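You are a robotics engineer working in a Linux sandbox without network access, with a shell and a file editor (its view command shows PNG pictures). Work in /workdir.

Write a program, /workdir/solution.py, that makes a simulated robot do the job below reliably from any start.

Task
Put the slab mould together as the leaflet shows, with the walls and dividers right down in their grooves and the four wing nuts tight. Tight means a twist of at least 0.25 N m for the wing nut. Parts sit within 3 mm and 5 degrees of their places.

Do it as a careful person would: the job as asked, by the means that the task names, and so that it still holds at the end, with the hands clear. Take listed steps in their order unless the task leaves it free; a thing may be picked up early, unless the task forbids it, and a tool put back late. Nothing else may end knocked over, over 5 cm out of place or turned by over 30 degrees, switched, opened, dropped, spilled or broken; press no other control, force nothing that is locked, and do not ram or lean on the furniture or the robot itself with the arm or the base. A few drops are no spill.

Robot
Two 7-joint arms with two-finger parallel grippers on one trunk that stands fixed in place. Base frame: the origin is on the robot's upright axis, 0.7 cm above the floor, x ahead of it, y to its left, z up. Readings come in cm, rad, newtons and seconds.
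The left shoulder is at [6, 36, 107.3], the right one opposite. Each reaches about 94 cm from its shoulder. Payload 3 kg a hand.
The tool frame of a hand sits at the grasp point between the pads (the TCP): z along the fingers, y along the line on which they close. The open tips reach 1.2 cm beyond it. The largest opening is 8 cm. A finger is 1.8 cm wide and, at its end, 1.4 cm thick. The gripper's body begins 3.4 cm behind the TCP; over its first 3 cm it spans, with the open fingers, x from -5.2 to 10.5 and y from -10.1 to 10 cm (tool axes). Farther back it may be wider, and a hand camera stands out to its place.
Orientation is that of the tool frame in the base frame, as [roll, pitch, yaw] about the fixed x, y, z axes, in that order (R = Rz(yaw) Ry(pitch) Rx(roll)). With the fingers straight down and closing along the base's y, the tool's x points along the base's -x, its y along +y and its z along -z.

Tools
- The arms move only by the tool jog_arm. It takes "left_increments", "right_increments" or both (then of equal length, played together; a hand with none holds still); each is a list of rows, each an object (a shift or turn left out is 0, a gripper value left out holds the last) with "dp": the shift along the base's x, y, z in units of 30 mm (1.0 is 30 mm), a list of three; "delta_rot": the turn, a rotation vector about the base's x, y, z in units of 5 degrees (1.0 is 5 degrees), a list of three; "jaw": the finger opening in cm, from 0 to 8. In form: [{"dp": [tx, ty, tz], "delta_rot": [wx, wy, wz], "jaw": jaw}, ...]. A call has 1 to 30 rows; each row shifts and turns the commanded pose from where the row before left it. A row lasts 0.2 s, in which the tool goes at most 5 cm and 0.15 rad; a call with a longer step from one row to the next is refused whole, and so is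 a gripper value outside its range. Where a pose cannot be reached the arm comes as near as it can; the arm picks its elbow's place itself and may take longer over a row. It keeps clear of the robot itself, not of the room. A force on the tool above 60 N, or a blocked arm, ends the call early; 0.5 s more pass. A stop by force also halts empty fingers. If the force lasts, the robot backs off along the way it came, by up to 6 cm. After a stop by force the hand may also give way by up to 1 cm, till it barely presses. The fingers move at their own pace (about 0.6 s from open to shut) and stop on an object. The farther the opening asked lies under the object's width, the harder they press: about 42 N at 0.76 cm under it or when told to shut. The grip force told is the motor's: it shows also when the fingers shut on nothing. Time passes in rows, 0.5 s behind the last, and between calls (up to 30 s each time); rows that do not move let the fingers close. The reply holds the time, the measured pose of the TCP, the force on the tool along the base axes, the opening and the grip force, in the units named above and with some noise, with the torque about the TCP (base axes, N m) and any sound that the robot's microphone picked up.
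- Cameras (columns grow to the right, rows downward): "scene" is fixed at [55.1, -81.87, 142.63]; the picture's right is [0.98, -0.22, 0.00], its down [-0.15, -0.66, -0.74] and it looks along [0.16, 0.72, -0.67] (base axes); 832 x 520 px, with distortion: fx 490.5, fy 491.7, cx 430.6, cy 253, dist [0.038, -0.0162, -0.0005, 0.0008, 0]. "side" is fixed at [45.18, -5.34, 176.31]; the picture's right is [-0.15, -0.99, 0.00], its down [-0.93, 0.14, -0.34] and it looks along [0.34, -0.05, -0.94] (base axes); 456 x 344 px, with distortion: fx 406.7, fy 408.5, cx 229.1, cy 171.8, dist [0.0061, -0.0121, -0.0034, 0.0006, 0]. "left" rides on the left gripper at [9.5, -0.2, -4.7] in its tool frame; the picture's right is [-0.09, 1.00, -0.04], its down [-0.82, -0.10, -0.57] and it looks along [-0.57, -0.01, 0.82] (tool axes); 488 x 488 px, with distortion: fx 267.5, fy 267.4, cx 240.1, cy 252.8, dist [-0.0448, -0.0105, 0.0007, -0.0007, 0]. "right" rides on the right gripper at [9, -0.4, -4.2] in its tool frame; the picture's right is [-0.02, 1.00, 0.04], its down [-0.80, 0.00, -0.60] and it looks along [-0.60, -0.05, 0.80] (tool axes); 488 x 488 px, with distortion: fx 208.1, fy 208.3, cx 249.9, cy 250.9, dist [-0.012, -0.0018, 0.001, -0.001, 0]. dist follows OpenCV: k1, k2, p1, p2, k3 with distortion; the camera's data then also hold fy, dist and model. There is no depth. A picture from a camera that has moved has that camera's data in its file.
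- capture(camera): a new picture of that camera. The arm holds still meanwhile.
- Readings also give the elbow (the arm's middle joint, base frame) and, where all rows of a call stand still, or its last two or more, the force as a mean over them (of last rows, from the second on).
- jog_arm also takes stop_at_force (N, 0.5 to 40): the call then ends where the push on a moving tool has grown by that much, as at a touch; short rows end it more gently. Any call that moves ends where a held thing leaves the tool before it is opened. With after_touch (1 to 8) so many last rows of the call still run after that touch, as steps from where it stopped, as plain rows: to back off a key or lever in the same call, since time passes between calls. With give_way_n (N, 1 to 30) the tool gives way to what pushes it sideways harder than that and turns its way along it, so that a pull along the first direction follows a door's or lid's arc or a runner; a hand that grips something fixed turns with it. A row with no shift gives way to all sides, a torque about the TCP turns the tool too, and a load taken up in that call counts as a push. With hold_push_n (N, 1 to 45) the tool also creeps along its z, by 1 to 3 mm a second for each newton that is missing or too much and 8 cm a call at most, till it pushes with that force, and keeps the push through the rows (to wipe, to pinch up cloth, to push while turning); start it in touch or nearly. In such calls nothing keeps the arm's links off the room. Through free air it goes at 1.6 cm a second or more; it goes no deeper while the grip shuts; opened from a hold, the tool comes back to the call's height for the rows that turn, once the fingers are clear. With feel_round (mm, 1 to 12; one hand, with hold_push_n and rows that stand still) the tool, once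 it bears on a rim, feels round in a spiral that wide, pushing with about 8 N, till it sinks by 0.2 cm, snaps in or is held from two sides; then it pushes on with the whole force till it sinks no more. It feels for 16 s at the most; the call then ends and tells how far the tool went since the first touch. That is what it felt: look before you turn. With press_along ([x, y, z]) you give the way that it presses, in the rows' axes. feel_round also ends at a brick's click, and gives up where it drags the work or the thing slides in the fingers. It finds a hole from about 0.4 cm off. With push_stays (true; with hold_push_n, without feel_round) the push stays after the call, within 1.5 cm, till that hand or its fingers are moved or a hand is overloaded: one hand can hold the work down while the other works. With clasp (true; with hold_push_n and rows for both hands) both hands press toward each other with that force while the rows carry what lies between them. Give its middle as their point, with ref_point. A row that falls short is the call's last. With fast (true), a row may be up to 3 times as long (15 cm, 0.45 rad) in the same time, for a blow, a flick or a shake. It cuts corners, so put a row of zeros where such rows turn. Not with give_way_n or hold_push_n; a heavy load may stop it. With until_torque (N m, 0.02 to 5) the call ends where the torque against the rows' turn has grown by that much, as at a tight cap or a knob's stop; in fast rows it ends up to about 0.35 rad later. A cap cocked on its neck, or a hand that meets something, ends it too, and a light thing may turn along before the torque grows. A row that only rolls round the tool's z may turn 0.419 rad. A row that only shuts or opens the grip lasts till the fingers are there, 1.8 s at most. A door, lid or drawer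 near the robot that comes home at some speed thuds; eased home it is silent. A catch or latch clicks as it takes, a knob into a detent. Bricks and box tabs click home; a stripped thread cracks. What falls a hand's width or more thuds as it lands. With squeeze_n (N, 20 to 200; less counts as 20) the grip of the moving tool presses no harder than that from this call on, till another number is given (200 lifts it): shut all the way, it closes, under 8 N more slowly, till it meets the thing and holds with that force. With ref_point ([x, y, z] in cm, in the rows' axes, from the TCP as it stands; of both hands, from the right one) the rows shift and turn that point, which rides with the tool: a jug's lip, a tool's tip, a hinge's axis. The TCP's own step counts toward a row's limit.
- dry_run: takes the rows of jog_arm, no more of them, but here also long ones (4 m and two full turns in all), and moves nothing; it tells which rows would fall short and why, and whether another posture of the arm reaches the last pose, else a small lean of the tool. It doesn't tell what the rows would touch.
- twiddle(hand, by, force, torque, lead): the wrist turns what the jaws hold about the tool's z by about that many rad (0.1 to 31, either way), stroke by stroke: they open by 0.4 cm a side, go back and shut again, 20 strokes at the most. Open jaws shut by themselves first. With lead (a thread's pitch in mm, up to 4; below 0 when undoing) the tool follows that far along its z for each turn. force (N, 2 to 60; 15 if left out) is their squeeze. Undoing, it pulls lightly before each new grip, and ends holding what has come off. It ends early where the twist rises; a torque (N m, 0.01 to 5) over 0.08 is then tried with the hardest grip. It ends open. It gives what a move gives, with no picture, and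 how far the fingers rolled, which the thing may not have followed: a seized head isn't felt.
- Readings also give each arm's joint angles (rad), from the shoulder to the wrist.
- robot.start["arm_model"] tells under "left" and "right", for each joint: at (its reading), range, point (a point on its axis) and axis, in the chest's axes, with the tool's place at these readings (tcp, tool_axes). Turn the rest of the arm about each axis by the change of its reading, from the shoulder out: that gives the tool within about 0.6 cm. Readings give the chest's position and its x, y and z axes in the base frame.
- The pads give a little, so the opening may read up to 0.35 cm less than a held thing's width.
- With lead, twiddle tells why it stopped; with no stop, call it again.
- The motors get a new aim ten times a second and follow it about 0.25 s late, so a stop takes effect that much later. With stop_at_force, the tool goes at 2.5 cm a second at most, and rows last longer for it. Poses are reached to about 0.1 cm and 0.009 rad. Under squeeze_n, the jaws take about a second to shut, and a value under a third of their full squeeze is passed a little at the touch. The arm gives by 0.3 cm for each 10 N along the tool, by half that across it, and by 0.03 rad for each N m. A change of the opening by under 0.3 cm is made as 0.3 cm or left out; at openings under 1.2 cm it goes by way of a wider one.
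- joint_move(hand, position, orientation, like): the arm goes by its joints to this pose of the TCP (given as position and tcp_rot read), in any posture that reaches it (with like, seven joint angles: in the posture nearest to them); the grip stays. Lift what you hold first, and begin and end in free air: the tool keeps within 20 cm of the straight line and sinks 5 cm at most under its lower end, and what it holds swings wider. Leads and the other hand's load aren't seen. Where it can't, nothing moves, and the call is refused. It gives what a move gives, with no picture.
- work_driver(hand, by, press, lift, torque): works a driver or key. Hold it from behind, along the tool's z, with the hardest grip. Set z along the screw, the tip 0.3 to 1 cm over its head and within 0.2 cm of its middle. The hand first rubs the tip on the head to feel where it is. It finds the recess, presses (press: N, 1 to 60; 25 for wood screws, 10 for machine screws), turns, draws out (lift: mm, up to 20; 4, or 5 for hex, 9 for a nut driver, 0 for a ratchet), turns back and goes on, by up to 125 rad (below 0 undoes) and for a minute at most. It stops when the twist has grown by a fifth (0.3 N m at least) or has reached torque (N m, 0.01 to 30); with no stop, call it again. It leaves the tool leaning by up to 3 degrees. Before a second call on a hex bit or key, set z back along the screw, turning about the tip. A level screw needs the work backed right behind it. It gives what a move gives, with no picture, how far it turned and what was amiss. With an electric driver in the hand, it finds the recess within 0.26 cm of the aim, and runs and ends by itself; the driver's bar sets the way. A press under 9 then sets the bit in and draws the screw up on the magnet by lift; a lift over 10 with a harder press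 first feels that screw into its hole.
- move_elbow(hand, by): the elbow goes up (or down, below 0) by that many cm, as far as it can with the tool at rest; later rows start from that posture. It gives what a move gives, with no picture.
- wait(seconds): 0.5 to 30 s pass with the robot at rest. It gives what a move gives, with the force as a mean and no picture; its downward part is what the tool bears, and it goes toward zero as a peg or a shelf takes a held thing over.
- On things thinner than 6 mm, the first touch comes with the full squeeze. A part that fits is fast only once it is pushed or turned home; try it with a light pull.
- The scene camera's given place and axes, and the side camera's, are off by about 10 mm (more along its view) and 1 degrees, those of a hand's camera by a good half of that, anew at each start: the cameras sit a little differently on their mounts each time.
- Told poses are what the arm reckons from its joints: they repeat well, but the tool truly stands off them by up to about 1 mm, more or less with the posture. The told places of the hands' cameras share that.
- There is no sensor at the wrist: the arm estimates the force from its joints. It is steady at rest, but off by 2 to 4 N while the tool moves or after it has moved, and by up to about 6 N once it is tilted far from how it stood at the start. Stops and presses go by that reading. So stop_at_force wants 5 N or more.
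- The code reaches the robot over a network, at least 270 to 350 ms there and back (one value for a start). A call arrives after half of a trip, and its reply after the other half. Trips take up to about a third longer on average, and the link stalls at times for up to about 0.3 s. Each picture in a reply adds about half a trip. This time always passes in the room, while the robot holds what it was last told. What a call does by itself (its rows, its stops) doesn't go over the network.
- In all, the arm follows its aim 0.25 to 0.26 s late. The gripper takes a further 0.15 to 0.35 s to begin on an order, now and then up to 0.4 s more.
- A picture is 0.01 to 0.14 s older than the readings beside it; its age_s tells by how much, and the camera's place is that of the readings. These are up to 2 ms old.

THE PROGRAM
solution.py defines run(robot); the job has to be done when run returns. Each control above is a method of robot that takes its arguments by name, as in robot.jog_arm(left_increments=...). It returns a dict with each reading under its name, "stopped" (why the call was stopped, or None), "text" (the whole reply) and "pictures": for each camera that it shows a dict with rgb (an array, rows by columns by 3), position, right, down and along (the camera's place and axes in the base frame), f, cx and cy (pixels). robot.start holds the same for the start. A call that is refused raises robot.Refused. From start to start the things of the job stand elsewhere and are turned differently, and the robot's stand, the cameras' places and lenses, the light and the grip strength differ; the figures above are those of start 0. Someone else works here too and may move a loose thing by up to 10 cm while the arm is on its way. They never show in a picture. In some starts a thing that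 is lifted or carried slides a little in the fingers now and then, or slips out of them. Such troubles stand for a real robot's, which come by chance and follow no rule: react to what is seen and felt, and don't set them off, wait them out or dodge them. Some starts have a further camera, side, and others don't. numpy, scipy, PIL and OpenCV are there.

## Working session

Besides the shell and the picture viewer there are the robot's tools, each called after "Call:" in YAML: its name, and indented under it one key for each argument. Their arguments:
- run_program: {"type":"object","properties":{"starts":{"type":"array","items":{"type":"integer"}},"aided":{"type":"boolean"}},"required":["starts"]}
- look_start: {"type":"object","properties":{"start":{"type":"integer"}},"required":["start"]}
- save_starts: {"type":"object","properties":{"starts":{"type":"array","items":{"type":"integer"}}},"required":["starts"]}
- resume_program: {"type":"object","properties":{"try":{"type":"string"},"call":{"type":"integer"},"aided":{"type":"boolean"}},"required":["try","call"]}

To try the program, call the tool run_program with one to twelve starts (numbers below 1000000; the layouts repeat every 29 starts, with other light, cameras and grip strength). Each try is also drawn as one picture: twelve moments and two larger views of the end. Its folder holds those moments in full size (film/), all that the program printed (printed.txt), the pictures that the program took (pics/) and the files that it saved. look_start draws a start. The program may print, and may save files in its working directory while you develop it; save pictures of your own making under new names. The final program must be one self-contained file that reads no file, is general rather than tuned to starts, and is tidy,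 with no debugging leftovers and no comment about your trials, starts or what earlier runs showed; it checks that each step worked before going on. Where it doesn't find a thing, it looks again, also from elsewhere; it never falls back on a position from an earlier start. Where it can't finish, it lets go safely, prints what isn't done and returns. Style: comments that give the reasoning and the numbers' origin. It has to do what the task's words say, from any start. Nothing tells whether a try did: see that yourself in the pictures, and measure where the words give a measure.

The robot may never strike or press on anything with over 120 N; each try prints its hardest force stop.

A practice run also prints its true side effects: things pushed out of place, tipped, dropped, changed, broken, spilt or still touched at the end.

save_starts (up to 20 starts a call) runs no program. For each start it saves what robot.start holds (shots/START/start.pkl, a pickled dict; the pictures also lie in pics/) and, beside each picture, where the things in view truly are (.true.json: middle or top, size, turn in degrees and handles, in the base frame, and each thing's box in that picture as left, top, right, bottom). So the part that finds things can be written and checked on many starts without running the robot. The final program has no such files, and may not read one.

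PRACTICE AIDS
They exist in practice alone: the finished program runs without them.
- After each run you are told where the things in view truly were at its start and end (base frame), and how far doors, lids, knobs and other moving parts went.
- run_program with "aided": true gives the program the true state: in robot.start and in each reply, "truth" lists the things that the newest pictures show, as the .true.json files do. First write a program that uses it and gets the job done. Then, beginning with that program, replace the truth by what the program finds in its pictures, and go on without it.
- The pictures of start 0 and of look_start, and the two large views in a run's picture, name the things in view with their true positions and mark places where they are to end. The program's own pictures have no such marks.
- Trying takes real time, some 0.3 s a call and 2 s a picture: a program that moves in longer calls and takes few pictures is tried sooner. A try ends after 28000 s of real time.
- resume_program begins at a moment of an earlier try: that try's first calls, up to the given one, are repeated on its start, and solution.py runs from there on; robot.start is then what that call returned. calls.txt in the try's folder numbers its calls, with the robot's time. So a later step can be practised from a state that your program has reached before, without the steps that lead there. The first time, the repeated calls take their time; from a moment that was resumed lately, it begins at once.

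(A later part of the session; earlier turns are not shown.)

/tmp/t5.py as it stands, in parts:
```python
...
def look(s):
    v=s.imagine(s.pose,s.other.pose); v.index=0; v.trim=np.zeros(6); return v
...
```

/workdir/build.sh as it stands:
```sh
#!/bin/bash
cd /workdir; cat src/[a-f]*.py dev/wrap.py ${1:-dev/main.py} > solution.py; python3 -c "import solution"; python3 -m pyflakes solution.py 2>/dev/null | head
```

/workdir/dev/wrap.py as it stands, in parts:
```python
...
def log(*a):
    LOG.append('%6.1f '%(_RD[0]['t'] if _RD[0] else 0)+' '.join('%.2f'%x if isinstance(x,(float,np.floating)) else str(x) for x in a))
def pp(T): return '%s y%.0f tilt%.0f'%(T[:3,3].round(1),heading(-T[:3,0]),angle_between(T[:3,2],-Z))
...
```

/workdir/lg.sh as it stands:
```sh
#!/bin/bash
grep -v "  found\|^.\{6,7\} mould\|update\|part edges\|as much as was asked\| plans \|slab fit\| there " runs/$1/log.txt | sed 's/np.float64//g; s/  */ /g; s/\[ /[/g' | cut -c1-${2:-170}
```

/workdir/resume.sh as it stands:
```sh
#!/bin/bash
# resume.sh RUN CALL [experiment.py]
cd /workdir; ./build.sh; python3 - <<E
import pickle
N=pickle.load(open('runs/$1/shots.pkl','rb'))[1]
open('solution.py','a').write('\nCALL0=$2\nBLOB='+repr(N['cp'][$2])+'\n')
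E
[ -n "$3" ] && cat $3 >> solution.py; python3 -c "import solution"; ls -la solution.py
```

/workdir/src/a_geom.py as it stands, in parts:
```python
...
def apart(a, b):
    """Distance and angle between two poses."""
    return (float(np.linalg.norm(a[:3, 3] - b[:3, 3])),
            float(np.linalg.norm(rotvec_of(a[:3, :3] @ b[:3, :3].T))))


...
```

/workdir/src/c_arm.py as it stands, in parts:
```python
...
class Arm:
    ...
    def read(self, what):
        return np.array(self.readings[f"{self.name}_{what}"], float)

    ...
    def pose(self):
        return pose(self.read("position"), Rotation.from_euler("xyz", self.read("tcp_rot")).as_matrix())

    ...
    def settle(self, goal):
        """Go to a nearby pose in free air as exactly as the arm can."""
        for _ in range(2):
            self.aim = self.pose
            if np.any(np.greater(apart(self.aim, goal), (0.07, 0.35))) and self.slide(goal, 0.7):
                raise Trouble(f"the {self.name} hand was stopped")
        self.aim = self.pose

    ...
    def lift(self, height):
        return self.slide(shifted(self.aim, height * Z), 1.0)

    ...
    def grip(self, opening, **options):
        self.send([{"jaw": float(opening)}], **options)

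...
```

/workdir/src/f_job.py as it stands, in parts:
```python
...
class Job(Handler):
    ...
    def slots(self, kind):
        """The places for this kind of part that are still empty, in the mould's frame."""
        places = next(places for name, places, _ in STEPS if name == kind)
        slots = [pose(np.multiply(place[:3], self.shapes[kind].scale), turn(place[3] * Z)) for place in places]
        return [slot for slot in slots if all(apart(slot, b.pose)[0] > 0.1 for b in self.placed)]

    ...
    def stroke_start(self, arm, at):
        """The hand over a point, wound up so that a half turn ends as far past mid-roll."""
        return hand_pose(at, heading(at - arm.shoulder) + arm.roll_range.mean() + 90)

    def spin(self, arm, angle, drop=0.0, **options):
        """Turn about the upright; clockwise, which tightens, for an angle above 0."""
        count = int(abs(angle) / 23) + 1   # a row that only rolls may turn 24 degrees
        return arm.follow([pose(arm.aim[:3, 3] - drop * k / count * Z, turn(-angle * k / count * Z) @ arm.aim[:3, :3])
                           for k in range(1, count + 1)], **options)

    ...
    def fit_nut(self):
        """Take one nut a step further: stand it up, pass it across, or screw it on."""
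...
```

View /workdir/dev/v.png

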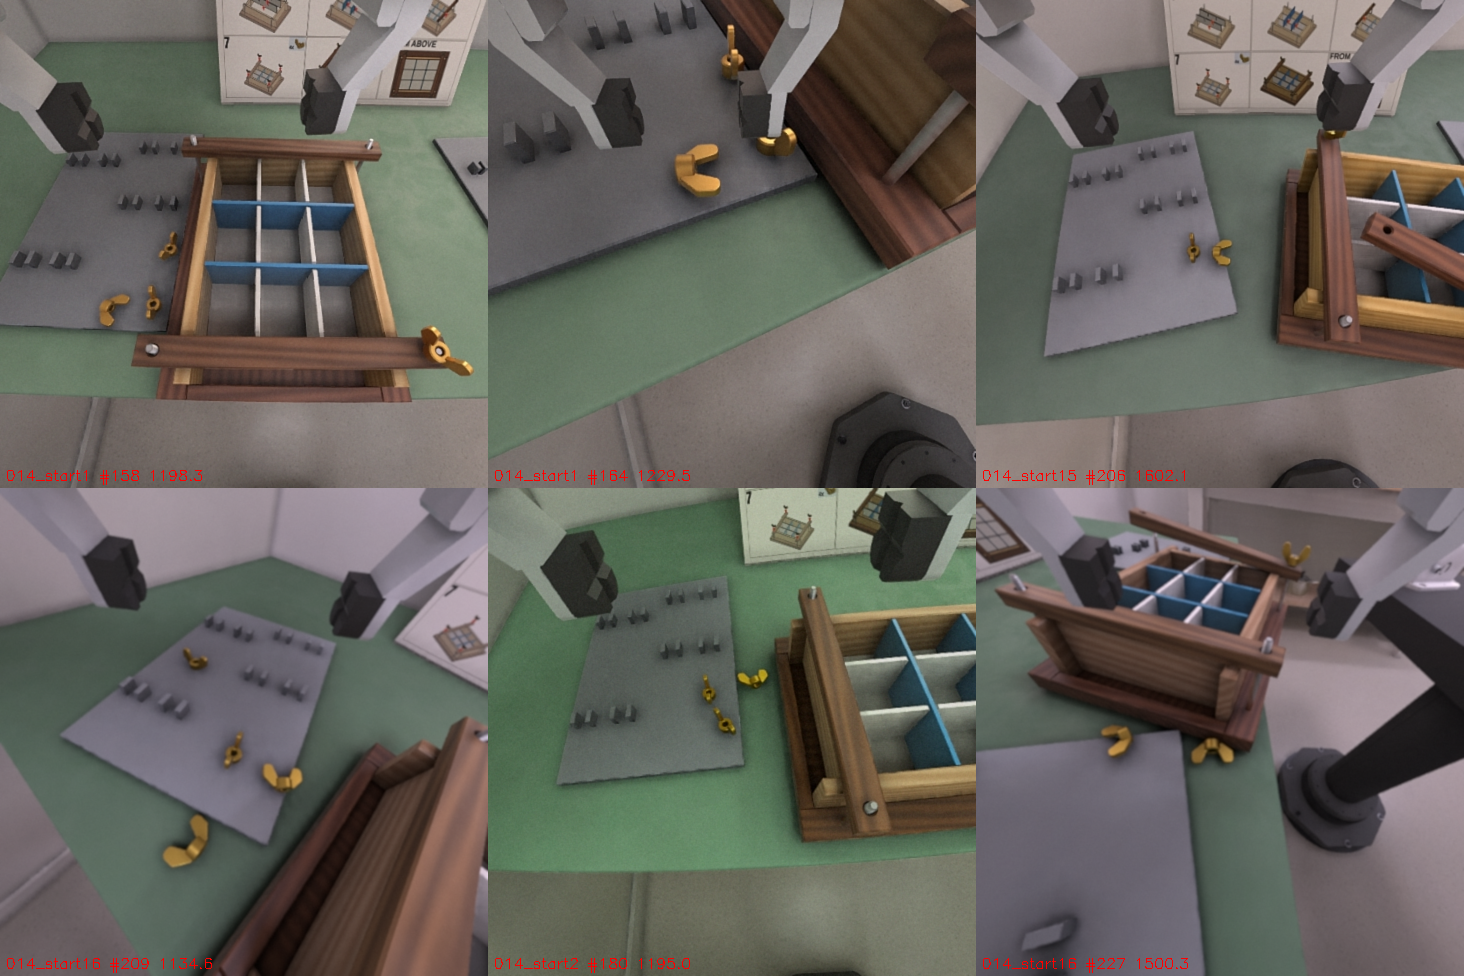

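```bash
cd /workdir && for s in 2 11 15; do ./lg.sh 014_start$s 130 | grep -B4 -m1 " rest " | cut -d' ' -f3-; done; grep CHECK runs/014_start1/log.txt | sed -n 12,14p
cat > dev/x1.py <<'EOF'
def experiment(J):
    def run_down(arm):
        slot=min(J.slots('wing nut'),key=lambda s:apart(J.mould.pose@s,arm.pose)[0])
        z=(J.mould.pose@slot)[2,3]-1.05*J.shapes['base'].scale+1.2+0.45
        arm.grip(4.8); arm.aim=arm.pose; at=np.r_[arm.pose[:2,3],z]; start=J.stroke_start(arm,at)
        for k in range(16):
            arm.grip(4.8); J.spin(arm,-180); arm.settle(start); arm.grip(0)
            w=arm.opening
            if k<9:
                st=J.spin(arm,180,until_torque=.3); log('stroke',k,pp(arm.pose),w,arm.opening,arm.read('ft_force'),arm.read('wrist_torque'))
                continue
            T=[]; a=0
            while a<180:
                d=4 if T and max(abs(x[1]) for x in T[-3:])>.17 else 12
                st=J.spin(arm,d); a+=d; T.append((a,float(arm.read('wrist_torque')[2]),arm.opening))
                if abs(T[-1][1])>1.5 or st: break
            log('slow',k,' '.join('%d:%.2f/%.2f'%x for x in T))
            if max(abs(x[1]) for x in T)>.4: break
        arm.grip(4.8); arm.lift(4); arm.look()
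        raise RuntimeError('end')
    J.run_down=run_down
    J.fit_nut()
EOF
./resume.sh 014_start1 371 dev/x1.py
```

```text
10 [57. -13.9 84.5] y-179 tilt0 84.49 1.32 1.32 [-6.2 2.7 3.7] -0.15 [0.14 -0.07 0.02]
11 [56.9 -13.9 84.5] y-180 tilt0 84.46 1.32 1.32 [-6.1 2.8 5. ] -0.05 [0.15 -0.02 0.01]
left stopped in row 4 (left hand): the torque grew by the amount asked; the commanded pose is now the measured one [0.
12 [57.1 -13.8 84.5] y-73 tilt1 84.50 1.32 1.32 [0.1 0.2 2.8] -0.02 [-0.09 -0.09 0.17]
[-0.08 -0.02 0.15]
10 [57.6 -9.7 84.3] y-177 tilt0 84.29 1.27 1.27 [-4.8 -1.9 1.7] -0.01 [0.12 -0.16 -0.01]
11 [57.6 -9.7 84.2] y-177 tilt0 84.25 1.27 1.27 [-8.4 3.7 5.1] -0.08 [-0.05 -0.16 -0.02]
left stopped in row 6 (left hand): the torque grew by the amount asked; the commanded pose is now the measured one [0.
12 [57.6 -9.8 84.3] y-105 tilt0 84.27 1.27 1.27 [0.9 -2.9 1.1] -0.06 [-0.04 0.01 -0.13]
[0.05 0.11 -0.23]
11 [54.3 -3.7 83.9] y-175 tilt0 83.92 1.39 1.39 [-4.7 -1. -0.3] 0.12 [-0.02 -0.15 0.21]
12 [54.3 -3.7 83.8] y-175 tilt0 83.83 1.39 1.39 [-4. 0. 1.1] 0.06 [0.03 -0.06 0.02]
left stopped in row 3 (left hand): the torque grew by the amount asked; the commanded pose is now the measured one [-3
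13 [54.4 -3.6 83.9] y-10 tilt0 83.91 1.39 1.39 [-3. -0.8 0.3] 0.08 [-0.12 -0.17 0.1 ]
[-0.16 -0.19 0.08]
 785.7 CHECKPOINT 338 ('clamp bar',) cpu 62
 863.1 CHECKPOINT 371 fit_nut cpu 65
1189.4 CHECKPOINT 517 fit_nut cpu 69
-rw-r--r-- 1 agent agent 280257 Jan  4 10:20 solution.py
```

Call:
resume_program:
  try: "014_start1"
  call: 371
  aided: true

```text
start 1: the program ran to its end; ended at 920 s after 22 calls; force stops 0; side effects: slab nut0 is still touched; picture: runs/015_start1/film.png
truly, at the start (base frame, cm): slab mould base middle [73.9, -12.9, 79.2], turned 0.0 degrees; long mould wall middle [76.7, 29.0, 78.1], turned 173.0 degrees; short mould wall middle [81.1, 18.5, 78.1], turned 173.0 degrees; long white divider middle [70.3, -29.8, 77.8], turned 179.0 degrees; short blue divider middle [68.6, -38.6, 77.8], turned -173.0 degrees; clamp bar middle [70.0, -45.4, 76.1], turned 179.0 degrees; long mould wall middle [76.2, 24.3, 78.1], turned 173.0 degrees; short mould wall middle [80.6, 13.8, 78.1], turned -7.0 degrees; long white divider middle [68.1, -33.9, 77.8], turned 164.0 degrees; short blue divider middle [70.1, -41.7, 77.8], turned 179.0 degrees; clamp bar middle [70.0, -49.6, 76.1], turned 179.0 degrees; wing nut middle [68.8, 19.1, 76.5], turned 9.0 degrees; wing nut middle [68.7, 13.6, 76.5], turned 156.0 degrees; wing nut middle [62.1, 19.1, 76.2], turned -25.0 degrees; wing nut middle [62.4, 14.9, 76.5], turned -179.0 degrees; wall board middle [75.8, 21.5, 75.8], turned -97.0 degrees
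truly, at the end (base frame, cm): slab mould base middle [65.3, -2.8, 79.2], turned 0.0 degrees; long mould wall middle [65.4, 5.0, 79.0], turned 180.0 degrees; short mould wall middle [76.0, -2.8, 79.0], turned 90.0 degrees; long white divider middle [65.4, -5.3, 79.2], turned -180.0 degrees; short blue divider middle [68.9, -2.8, 79.2], turned -90.0 degrees; clamp bar middle [54.8, -2.9, 82.2], turned -90.0 degrees; long mould wall middle [65.4, -10.6, 79.0], turned 0.0 degrees; short mould wall middle [54.8, -2.9, 79.0], turned -90.0 degrees; long white divider middle [65.4, -0.4, 79.2], turned -180.0 degrees; short blue divider middle [62.1, -2.9, 79.2], turned -90.0 degrees; clamp bar middle [76.0, -2.8, 82.2], turned -90.0 degrees; wing nut middle [54.9, -12.2, 87.1], turned -3.0 degrees; wing nut middle [68.7, 13.7, 76.5], turned 156.0 degrees; wing nut middle [62.3, 19.1, 76.2], turned -25.0 degrees; wing nut middle [62.4, 15.0, 76.5], turned -179.0 degrees; divider board middle [70.1, -39.1, 75.8], turned -91.0 degrees
```

```bash
cd /workdir && cat runs/015_start1/log.txt | tail -40; ls runs/015_start1; cat dev/x1.py; cat resume.sh; cat dev/wrap.py; cat dev/main.py
```

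```text
 892.9 update [('wing nu', 0.87), ('wing nu', 0.99), ('wing nu', 1.0), ('wing nu', 1.0)]
 892.9 nut fit 0.31 (array([ 0.1 ,  0.12, -0.08]), array([0., 0., 1.]))
 892.9 pick left wing nut [69.  19.2 76.8] y13 tilt0 off [0.   0.   0.41] open 2.81 cost 1.71
 901.7   there 0.98 opening 2.77
 906.0   left 0.06 grip 1.22 span 1.41 dz 0.10 [ 0.  -0.8  1.8]
 918.9 mould [-0.05 -0.28  0.05] 0.45
 918.9 mould [-6.6  -0.29 -0.  ] 0.25
 918.9 Traceback (most recent call last):
  File "solution.py", line 1948, in run
    if 'experiment' in globals(): experiment(J)
                                  ~~~~~~~~~~^^^
  File "solution.py", line 1978, in experiment
    J.fit_nut()
    ~~~~~~~~~^^
  File "solution.py", line 1836, in fit_nut
    self.start_nut(arm, slot)
    ~~~~~~~~~~~~~~^^^^^^^^^^^
  File "solution.py", line 1763, in start_nut
    self.locate_mould(views)
    ~~~~~~~~~~~~~~~~~^^^^^^^
  File "solution.py", line 1177, in locate_mould
    raise Trouble("the mould is not where it was")
<run_path>.Trouble: the mould is not where it was

calls.txt
film
film.png
log.txt
pics
printed.txt
shots.pkl
solution.py
def experiment(J):
    def run_down(arm):
        slot=min(J.slots('wing nut'),key=lambda s:apart(J.mould.pose@s,arm.pose)[0])
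        z=(J.mould.pose@slot)[2,3]-1.05*J.shapes['base'].scale+1.2+0.45
        arm.grip(4.8); arm.aim=arm.pose; at=np.r_[arm.pose[:2,3],z]; start=J.stroke_start(arm,at)
        for k in range(16):
            arm.grip(4.8); J.spin(arm,-180); arm.settle(start); arm.grip(0)
            w=arm.opening
            if k<9:
                st=J.spin(arm,180,until_torque=.3); log('stroke',k,pp(arm.pose),w,arm.opening,arm.read('ft_force'),arm.read('wrist_torque'))
                continue
            T=[]; a=0
            while a<180:
                d=4 if T and max(abs(x[1]) for x in T[-3:])>.17 else 12
                st=J.spin(arm,d); a+=d; T.append((a,float(arm.read('wrist_torque')[2]),arm.opening))
                if abs(T[-1][1])>1.5 or st: break
            log('slow',k,' '.join('%d:%.2f/%.2f'%x for x in T))
            if max(abs(x[1]) for x in T)>.4: break
        arm.grip(4.8); arm.lift(4); arm.look()
        raise RuntimeError('end')
    J.run_down=run_down
    J.fit_nut()
#!/bin/bash
# resume.sh RUN CALL [experiment.py]
cd /workdir; ./build.sh; python3 - <<E
import pickle
N=pickle.load(open('runs/$1/shots.pkl','rb'))[1]
open('solution.py','a').write('\nCALL0=$2\nBLOB='+repr(N['cp'][$2])+'\n')
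E
[ -n "$3" ] && cat $3 >> solution.py; python3 -c "import solution"; ls -la solution.py


# ---- development wrapper (not part of the final program)
import pickle as _pickle, time as _time, traceback as _tb
np.set_printoptions(suppress=True,precision=2,linewidth=220)
SH=[]; LOG=[]; NOTES={}; _RD=[None]
def log(*a):
    LOG.append('%6.1f '%(_RD[0]['t'] if _RD[0] else 0)+' '.join('%.2f'%x if isinstance(x,(float,np.floating)) else str(x) for x in a))
def pp(T): return '%s y%.0f tilt%.0f'%(T[:3,3].round(1),heading(-T[:3,0]),angle_between(T[:3,2],-Z))
_vinit=View.__init__
def _vi(s,pic,arm,hands):
    _vinit(s,pic,arm,hands)
    if not hands: return
    p={k:v for k,v in pic.items() if k!='rgb'}
    p.update(cam=arm.name,tcp=arm.pose[:3,3],R=arm.pose[:3,:3],jaw=arm.opening,other=(arm.other.pose,arm.other.opening),t=arm.readings['t'],png=cv2.imencode('.png',pic['rgb'])[1])
    s.index=len(SH); SH.append(p)
View.__init__=_vi
_send=Arm.send
def _sd(s,rows,**o):
    _RD[0]=s.readings
    q0=s.read('joint angles'); st=_send(s,rows,**o)
    NOTES.setdefault('calls',[]).append((CALLS[0],s.readings['t'],s.name,len(rows),o,st,s.pose,s.read('joint angles'),s.read('elbow'),s.opening,s.read('ft_force'),s.read('wrist_torque'),s.readings['text']))
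    if st and 'blocked' in st: log('  joints',q0,s.read('joint angles'),s.read('elbow'),pp(s.pose))
    snd=[l for l in s.readings.get('text','').split('\n') if 'sound' in l.lower() or 'heard' in l.lower() or 'short' in l.lower()]
    if st or snd: log('  STOP',s.name,str(st)[:130],s.read('ft_force'),str(snd)[:200] if snd else '')
    return st
Arm.send=_sd
def dump(J):
    NOTES['arms']={a.name:(a.mount,a.white) for a in J.arms}
    _pickle.dump((SH,NOTES),open('shots.pkl','wb')); open('log.txt','w').write('\n'.join(LOG)+'\n')
def snap(J): return dict(mould=J.mould.pose.copy(),scale=J.mould.shape.scale,loose=[(b.kind,b.pose.copy()) for b in J.loose],n=len(SH))

CALLS=[0]
class Counting:
    def __init__(s,r): s._r=r; s.start=r.start; s.Refused=r.Refused
    def __getattr__(s,n):
        f=getattr(s._r,n)
        def g(*a,**k):
            CALLS[0]+=1
            return f(*a,**k)
        return g
def enc(o):
    if isinstance(o,(Shape,Body,Bench,Grid)): return ('@',type(o).__name__,enc(o.__dict__))
    if isinstance(o,dict): return {k:enc(v) for k,v in o.items()}
    if isinstance(o,list): return [enc(v) for v in o]
    return o
def dec(o):
    if isinstance(o,tuple) and len(o)==3 and isinstance(o[0],str) and o[0]=='@':
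        c={'Shape':Shape,'Body':Body,'Bench':Bench,'Grid':Grid}[o[1]]; x=c.__new__(c); x.__dict__=dec(o[2]); return x
    if isinstance(o,dict): return {k:dec(v) for k,v in o.items()}
    if isinstance(o,list): return [dec(v) for v in o]
    return o
def checkpoint(J,tag):
    import zlib
    st=enc({k:v for k,v in J.__dict__.items() if k not in ('robot','arms','duties','troubles')})
    st['_arms']=[enc({k:v for k,v in a.__dict__.items() if k in ('mount','white','load','load_width','load_origin')}) for a in J.arms]
    st['_readings']={k:v for k,v in J.arms[0].readings.items() if k not in ('pictures','text')}
    st['_cams']=[{k:v for k,v in a.camera.__dict__.items() if k in ('told','focal','middle','distortion')} for a in J.arms]
    NOTES.setdefault('cp',{})[CALLS[0]]=zlib.compress(_pickle.dumps(st)); log('CHECKPOINT',CALLS[0],tag,'cpu %.0f'%_time.process_time())
def restore(robot,blob):
    import zlib
    st=dec(_pickle.loads(zlib.decompress(blob)))
    start=dict(st.pop('_readings')); start.update({k:v for k,v in robot.start.items() if k.startswith(('left_','right_')) or k=='t'})
    start['pictures']={n:dict(rgb=np.zeros((488,488,3),'uint8'),right=X,down=Y,along=Z,position=X,f=1,cx=1,cy=1) for n in ('left','right')}
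    robot.start=start; J=Job(robot)
    for a,d,c in zip(J.arms,st.pop('_arms'),st.pop('_cams')): a.__dict__.update(d); a.camera.__dict__.update(c)
    J.__dict__.update(st); return J
MAX_TROUBLES=6
def run(robot):
    robot=Counting(robot)
    try:
        J=restore(robot,BLOB) if 'BLOB' in globals() else Job(robot)
        if 'BLOB' in globals(): CALLS[0]=CALL0
        if 'experiment' in globals(): experiment(J)
        else:
            J.assemble(); log('DONE')
            for a in J.arms: J.park(a)
    except Exception: log(_tb.format_exc())
    dump(J)
```

```bash
cd /workdir && wc -l src/*.py && cat src/a_geom.py src/c_arm.py
```

```text
   99 src/a_geom.py
  165 src/b1_shapes.py
  211 src/b2_view.py
  325 src/b3_search.py
  193 src/c_arm.py
  212 src/d_scene.py
  224 src/e_handling.py
  445 src/f_job.py
 1874 total
"""Assemble the slab mould in the leaflet's order, using the two hand cameras.

Lengths are in cm and angles in degrees unless a name or comment says otherwise.
A pose is a 4 x 4 matrix in the robot's base frame.
"""
import collections
import copy
import functools
import itertools

import cv2
import numpy as np
from scipy import ndimage
from scipy.spatial import ConvexHull
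from scipy.spatial.transform import Rotation

X, Y, Z = np.eye(3)


class Trouble(Exception):
    """A step did not go as planned; the caller looks again and retries."""


# --------------------------------------------------------------------------
# Poses
# --------------------------------------------------------------------------

def unit(v):
    v = np.asarray(v, float)
    return v / (np.linalg.norm(v, axis=-1, keepdims=True) + 1e-12)


def turn(rotvec):
    """Rotation matrix of a rotation vector given in degrees."""
    return cv2.Rodrigues(np.radians(np.asarray(rotvec, float)))[0]


def rotvec_of(rotation):
    return np.degrees(Rotation.from_matrix(rotation).as_rotvec())


def pose(at=(0, 0, 0), rotation=None):
    result = np.eye(4)
    result[:3, 3] = at
    if rotation is not None:
        result[:3, :3] = rotation
    return result


def inverse(p):
    return pose(-p[:3, :3].T @ p[:3, 3], p[:3, :3].T)


def apply(p, points):
    return np.asarray(points, float) @ p[:3, :3].T + p[:3, 3]


def shifted(p, by):
    return pose(p[:3, 3] + by, p[:3, :3])


def nudged(p, step):
    """The pose after a shift step[:3] and a turn step[3:6] in its own axes."""
    return p @ pose(step[:3], turn(step[3:6]))


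def heading(v):
    return float(np.degrees(np.arctan2(v[1], v[0])))


def angle_between(a, b):
    return float(np.degrees(np.arccos(np.clip(unit(a) @ unit(b), -1, 1))))


def swing(a, b):
    """Rotation vector of the shortest turn from direction a to direction b."""
    return unit(np.cross(a, b)) * angle_between(a, b)


def wrapped(angle, about=0.0):
    return (angle - about + 180) % 360 - 180 + about


def apart(a, b):
    """Distance and angle between two poses."""
    return (float(np.linalg.norm(a[:3, 3] - b[:3, 3])),
            float(np.linalg.norm(rotvec_of(a[:3, :3] @ b[:3, :3].T))))


def between(a, b, share):
    return pose(a[:3, 3] + share * (b[:3, 3] - a[:3, 3]),
                turn(share * rotvec_of(b[:3, :3] @ a[:3, :3].T)) @ a[:3, :3])


def hand_pose(at, yaw=0.0, lean=0.0):
    """Fingers down, the camera facing `yaw`; `lean` swings the tips that way."""
    return pose(at, turn(yaw * Z) @ turn(-lean * Y) @ np.diag([-1.0, 1.0, -1.0]))


# --------------------------------------------------------------------------
# Arms
# --------------------------------------------------------------------------

STRIDE = 2.4        # cm a row: slow enough that an unforeseen knock stays under 120 N
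LINK_RADIUS = 7.0


class Arm:
    """One arm: what it can reach, and moves between absolute poses.

    jog_arm takes steps from the last commanded pose, so that pose (`aim`) is
    tracked here and tied to the measured one again whenever a call ends early.
    """

    def __init__(self, robot, name, readings):
        self.robot, self.name, self.readings = robot, name, readings
        self.side = 1 if name == "left" else -1
        model = robot.start["arm_model"][name]
        joints = np.array(model["point"])
        self.shoulder = joints[0] + robot.start["chest position"]
        self.upper = np.linalg.norm(joints[3] - joints[0])
        self.fore = np.linalg.norm(joints[4] - joints[3])
        self.offset = 8.8    # wrist centre to the roll axis (arm_model)
        self.length = 20.7   # from there along the roll axis to the TCP
        self.roll_range = np.sort(self.side * np.degrees(model["range"][6]))
        self.aim = self.pose
        self.camera = View(robot.start["pictures"][name], self, [])
        self.camera.told = inverse(self.pose) @ self.camera.told
        self.mount = np.zeros(6)       # true camera pose relative to the told one
        self.white = np.full(3, 0.6)   # how the camera shows white
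        self.load = None               # the held body, posed in the tool frame
        self.other = None

    def read(self, what):
        return np.array(self.readings[f"{self.name}_{what}"], float)

    @property
    def pose(self):
        return pose(self.read("position"), Rotation.from_euler("xyz", self.read("tcp_rot")).as_matrix())

    @property
    def opening(self):
        return float(self.read("gripper_width"))

    def posture(self, tool):
        """Spare reach, wrist bend, roll, wrist centre and forearm for a pose, elbow up."""
        axis = tool[:3, 2]
        flange = tool[:3, 3] - self.length * axis
        forearm = unit(flange - self.shoulder)
        for _ in range(4):
            outward = unit(forearm - (forearm @ axis) * axis)
            wrist = flange - self.offset * outward
            span = np.linalg.norm(wrist - self.shoulder)
            along = (wrist - self.shoulder) / span
            cosine = min(1.0, (span ** 2 + self.fore ** 2 - self.upper ** 2) / (2 * span * self.fore))
            forearm = cosine * along - np.sqrt(1 - cosine ** 2) * unit(Z - along[2] * along)
        bend = np.degrees(np.arctan2(forearm @ outward, forearm @ axis))
        roll = np.degrees(np.arctan2(np.cross(outward, tool[:3, 0]) @ axis, -outward @ tool[:3, 0]))
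        return self.upper + self.fore - span, bend, wrapped(roll, self.roll_range.mean()), wrist, forearm

    def reaches(self, tool, spare=1.2):
        """Clear of the stretched or folded elbow, the straight wrist and the roll stops."""
        left_over, bend, roll = self.posture(tool)[:3]
        return (spare < left_over < 42 and 15 < bend < 150
                and self.roll_range[0] + 8 < roll < self.roll_range[1] - 8)

    def bodies(self, tool, opening=None):
        """The hand and what it holds, at this pose."""
        held = [self.load.at(tool @ self.load.pose)] if self.load else []
        return gripper(tool, self.opening if opening is None else opening) + held

    def balls(self, tool):
        """Centres of balls of LINK_RADIUS that cover the wrist and the forearm."""
        wrist, forearm = self.posture(tool)[3:]
        return np.vstack([apply(tool, np.outer((-17, -24), Z)), wrist - np.outer(range(0, 40, 8), forearm)])

    def room(self, tool, other_tool):
        """Distance to the other arm, counted up to 6."""
        mine, its = self.balls(tool), self.other.balls(other_tool)
        least = np.linalg.norm(mine[:, None] - its, axis=2).min() - 2 * LINK_RADIUS
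        if np.linalg.norm(tool[:3, 3] - other_tool[:3, 3]) < 36:
            hand, other_hand = self.bodies(tool), self.other.bodies(other_tool)
            least = min(least, *(b.gap(other_hand, 6.0) for b in hand),
                        *(b.outside(its).min() - LINK_RADIUS for b in hand),
                        *(b.outside(mine).min() - LINK_RADIUS for b in other_hand))
        return min(least, 6.0)

    def route(self, start, goal):
        """Poses along a straight line, rolling the way that avoids the roll stop."""
        ends = []
        for tool in (start, goal):
            tilt = swing(-Z, tool[:3, 2])
            yaw = heading(-(turn(-tilt) @ tool[:3, 0]))
            roll, wrist = self.posture(tool)[2:4]
            ends.append(np.r_[tool[:3, 3], tilt, wrapped(yaw, roll + heading(wrist - self.shoulder))])
        change = ends[1] - ends[0]
        count = int(max(np.linalg.norm(change[:3]) / STRIDE, (np.linalg.norm(change[3:6]) + abs(change[6])) / 8.0)) + 1
        states = [ends[0] + change * k / count for k in range(1, count + 1)]
        return [pose(s[:3], turn(s[3:6]) @ hand_pose(s[:3], s[6])[:3, :3]) for s in states]

    def line(self, goal, step):
        """Poses from the aim straight to a nearby goal, `step` cm a row."""
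        distance, angle = apart(self.aim, goal)
        count = int(max(distance / step, angle / 6.0)) + 1
        return [between(self.aim, goal, k / count) for k in range(1, count + 1)]

    def rows(self, path):
        return [{"dp": ((b[:3, 3] - a[:3, 3]) / 3.0).tolist(),
                 "delta_rot": (rotvec_of(b[:3, :3] @ a[:3, :3].T) / 5.0).tolist()}
                for a, b in zip([self.aim] + path, path)]

    def send(self, rows, **options):
        reply = self.robot.jog_arm(**{self.name + "_increments": rows}, **options)
        self.readings.update(reply)
        return reply["stopped"]

    def stopped_on(self, path):
        """After a stop the command lies on the path, as far along as the tool got."""
        here = self.pose
        steps = [between(a, b, share) for a, b in zip([self.aim] + path, path) for share in np.linspace(0, 1, 11)]
        nearest = min(steps, key=lambda p: np.dot(apart(p, here), (1.0, 0.2)))
        distance, angle = apart(nearest, here)
        self.aim = nearest if distance < 0.25 and angle < 2.0 else here

    def follow(self, path, jaw=None, jaw_row=0, **options):
        """Play a list of poses; returns why the move stopped early, or None."""
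        for first in range(0, len(path), 30):
            piece = path[first:first + 30]
            rows = self.rows(piece)
            if jaw is not None and first <= jaw_row < first + 30:
                rows[jaw_row - first]["jaw"] = float(jaw)
            stopped = self.send(rows, **options)
            if stopped:
                self.stopped_on(piece)
                return stopped
            self.aim = piece[-1]
        return None

    def slide(self, goal, step=1.5, **options):
        return self.follow(self.line(goal, step), **options)

    def settle(self, goal):
        """Go to a nearby pose in free air as exactly as the arm can."""
        for _ in range(2):
            self.aim = self.pose
            if np.any(np.greater(apart(self.aim, goal), (0.07, 0.35))) and self.slide(goal, 0.7):
                raise Trouble(f"the {self.name} hand was stopped")
        self.aim = self.pose

    def lower(self, depth, step=0.4, force=6.0):
        """Go straight down till something is touched; returns how much of the way is left."""
        goal = shifted(self.aim, -depth * Z)
        self.slide(goal, step, stop_at_force=force)
        return self.pose[2, 3] - goal[2, 3]

    def wiggle(self, start, frame, width, drop, **options):
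        """Sink from a pose while sweeping across a frame's y axis, more slowly along its x
        axis and a little about the upright. The fits have about 0.1 of play, which is no
        more than the arm's own error; this way an edge finds its groove and stays in it."""
        phases = np.linspace(0, 2 * np.pi, 29)
        path = [pose(start[:3, 3] + frame[:3, :3] @ (0.8 * width * np.sin(t), width * np.sin(3.5 * t), -drop * t / phases[-1]),
                     turn(2.5 * width * np.sin(2 * t) * Z) @ start[:3, :3]) for t in phases]
        return self.follow([start] + path, **options)

    def lift(self, height):
        return self.slide(shifted(self.aim, height * Z), 1.0)

    def force(self):
        """The force on the tool at rest."""
        self.send([{}] * 2)
        return self.read("ft_force")

    def grip(self, opening, **options):
        self.send([{"jaw": float(opening)}], **options)

    def look(self):
        hands = gripper(self.pose, self.opening)[:2] + gripper(self.other.pose, self.other.opening)
        return View(self.robot.capture(camera=self.name)["pictures"][self.name], self, hands)

    def imagine(self, tool, other_tool):
        """The view, without its picture, that the camera would have at this pose."""
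        view = copy.copy(self.camera)
        view.told, view.hands = tool @ self.camera.told, gripper(tool, 8)[:2] + gripper(other_tool, 2)
        return view

    def watching(self, target, yaw, dip, distance):
        """The pose that looks at a target along `yaw`, `dip` below level. The part of
        the picture that the fingers leave free lies about 24 degrees off the tool's axis."""
        tool = hand_pose((0, 0, 0), yaw, 90 - dip - 24)
        return shifted(tool, target - distance * (turn(yaw * Z) @ turn(dip * Y))[:, 0] - apply(tool, self.camera.told[:3, 3]))
```

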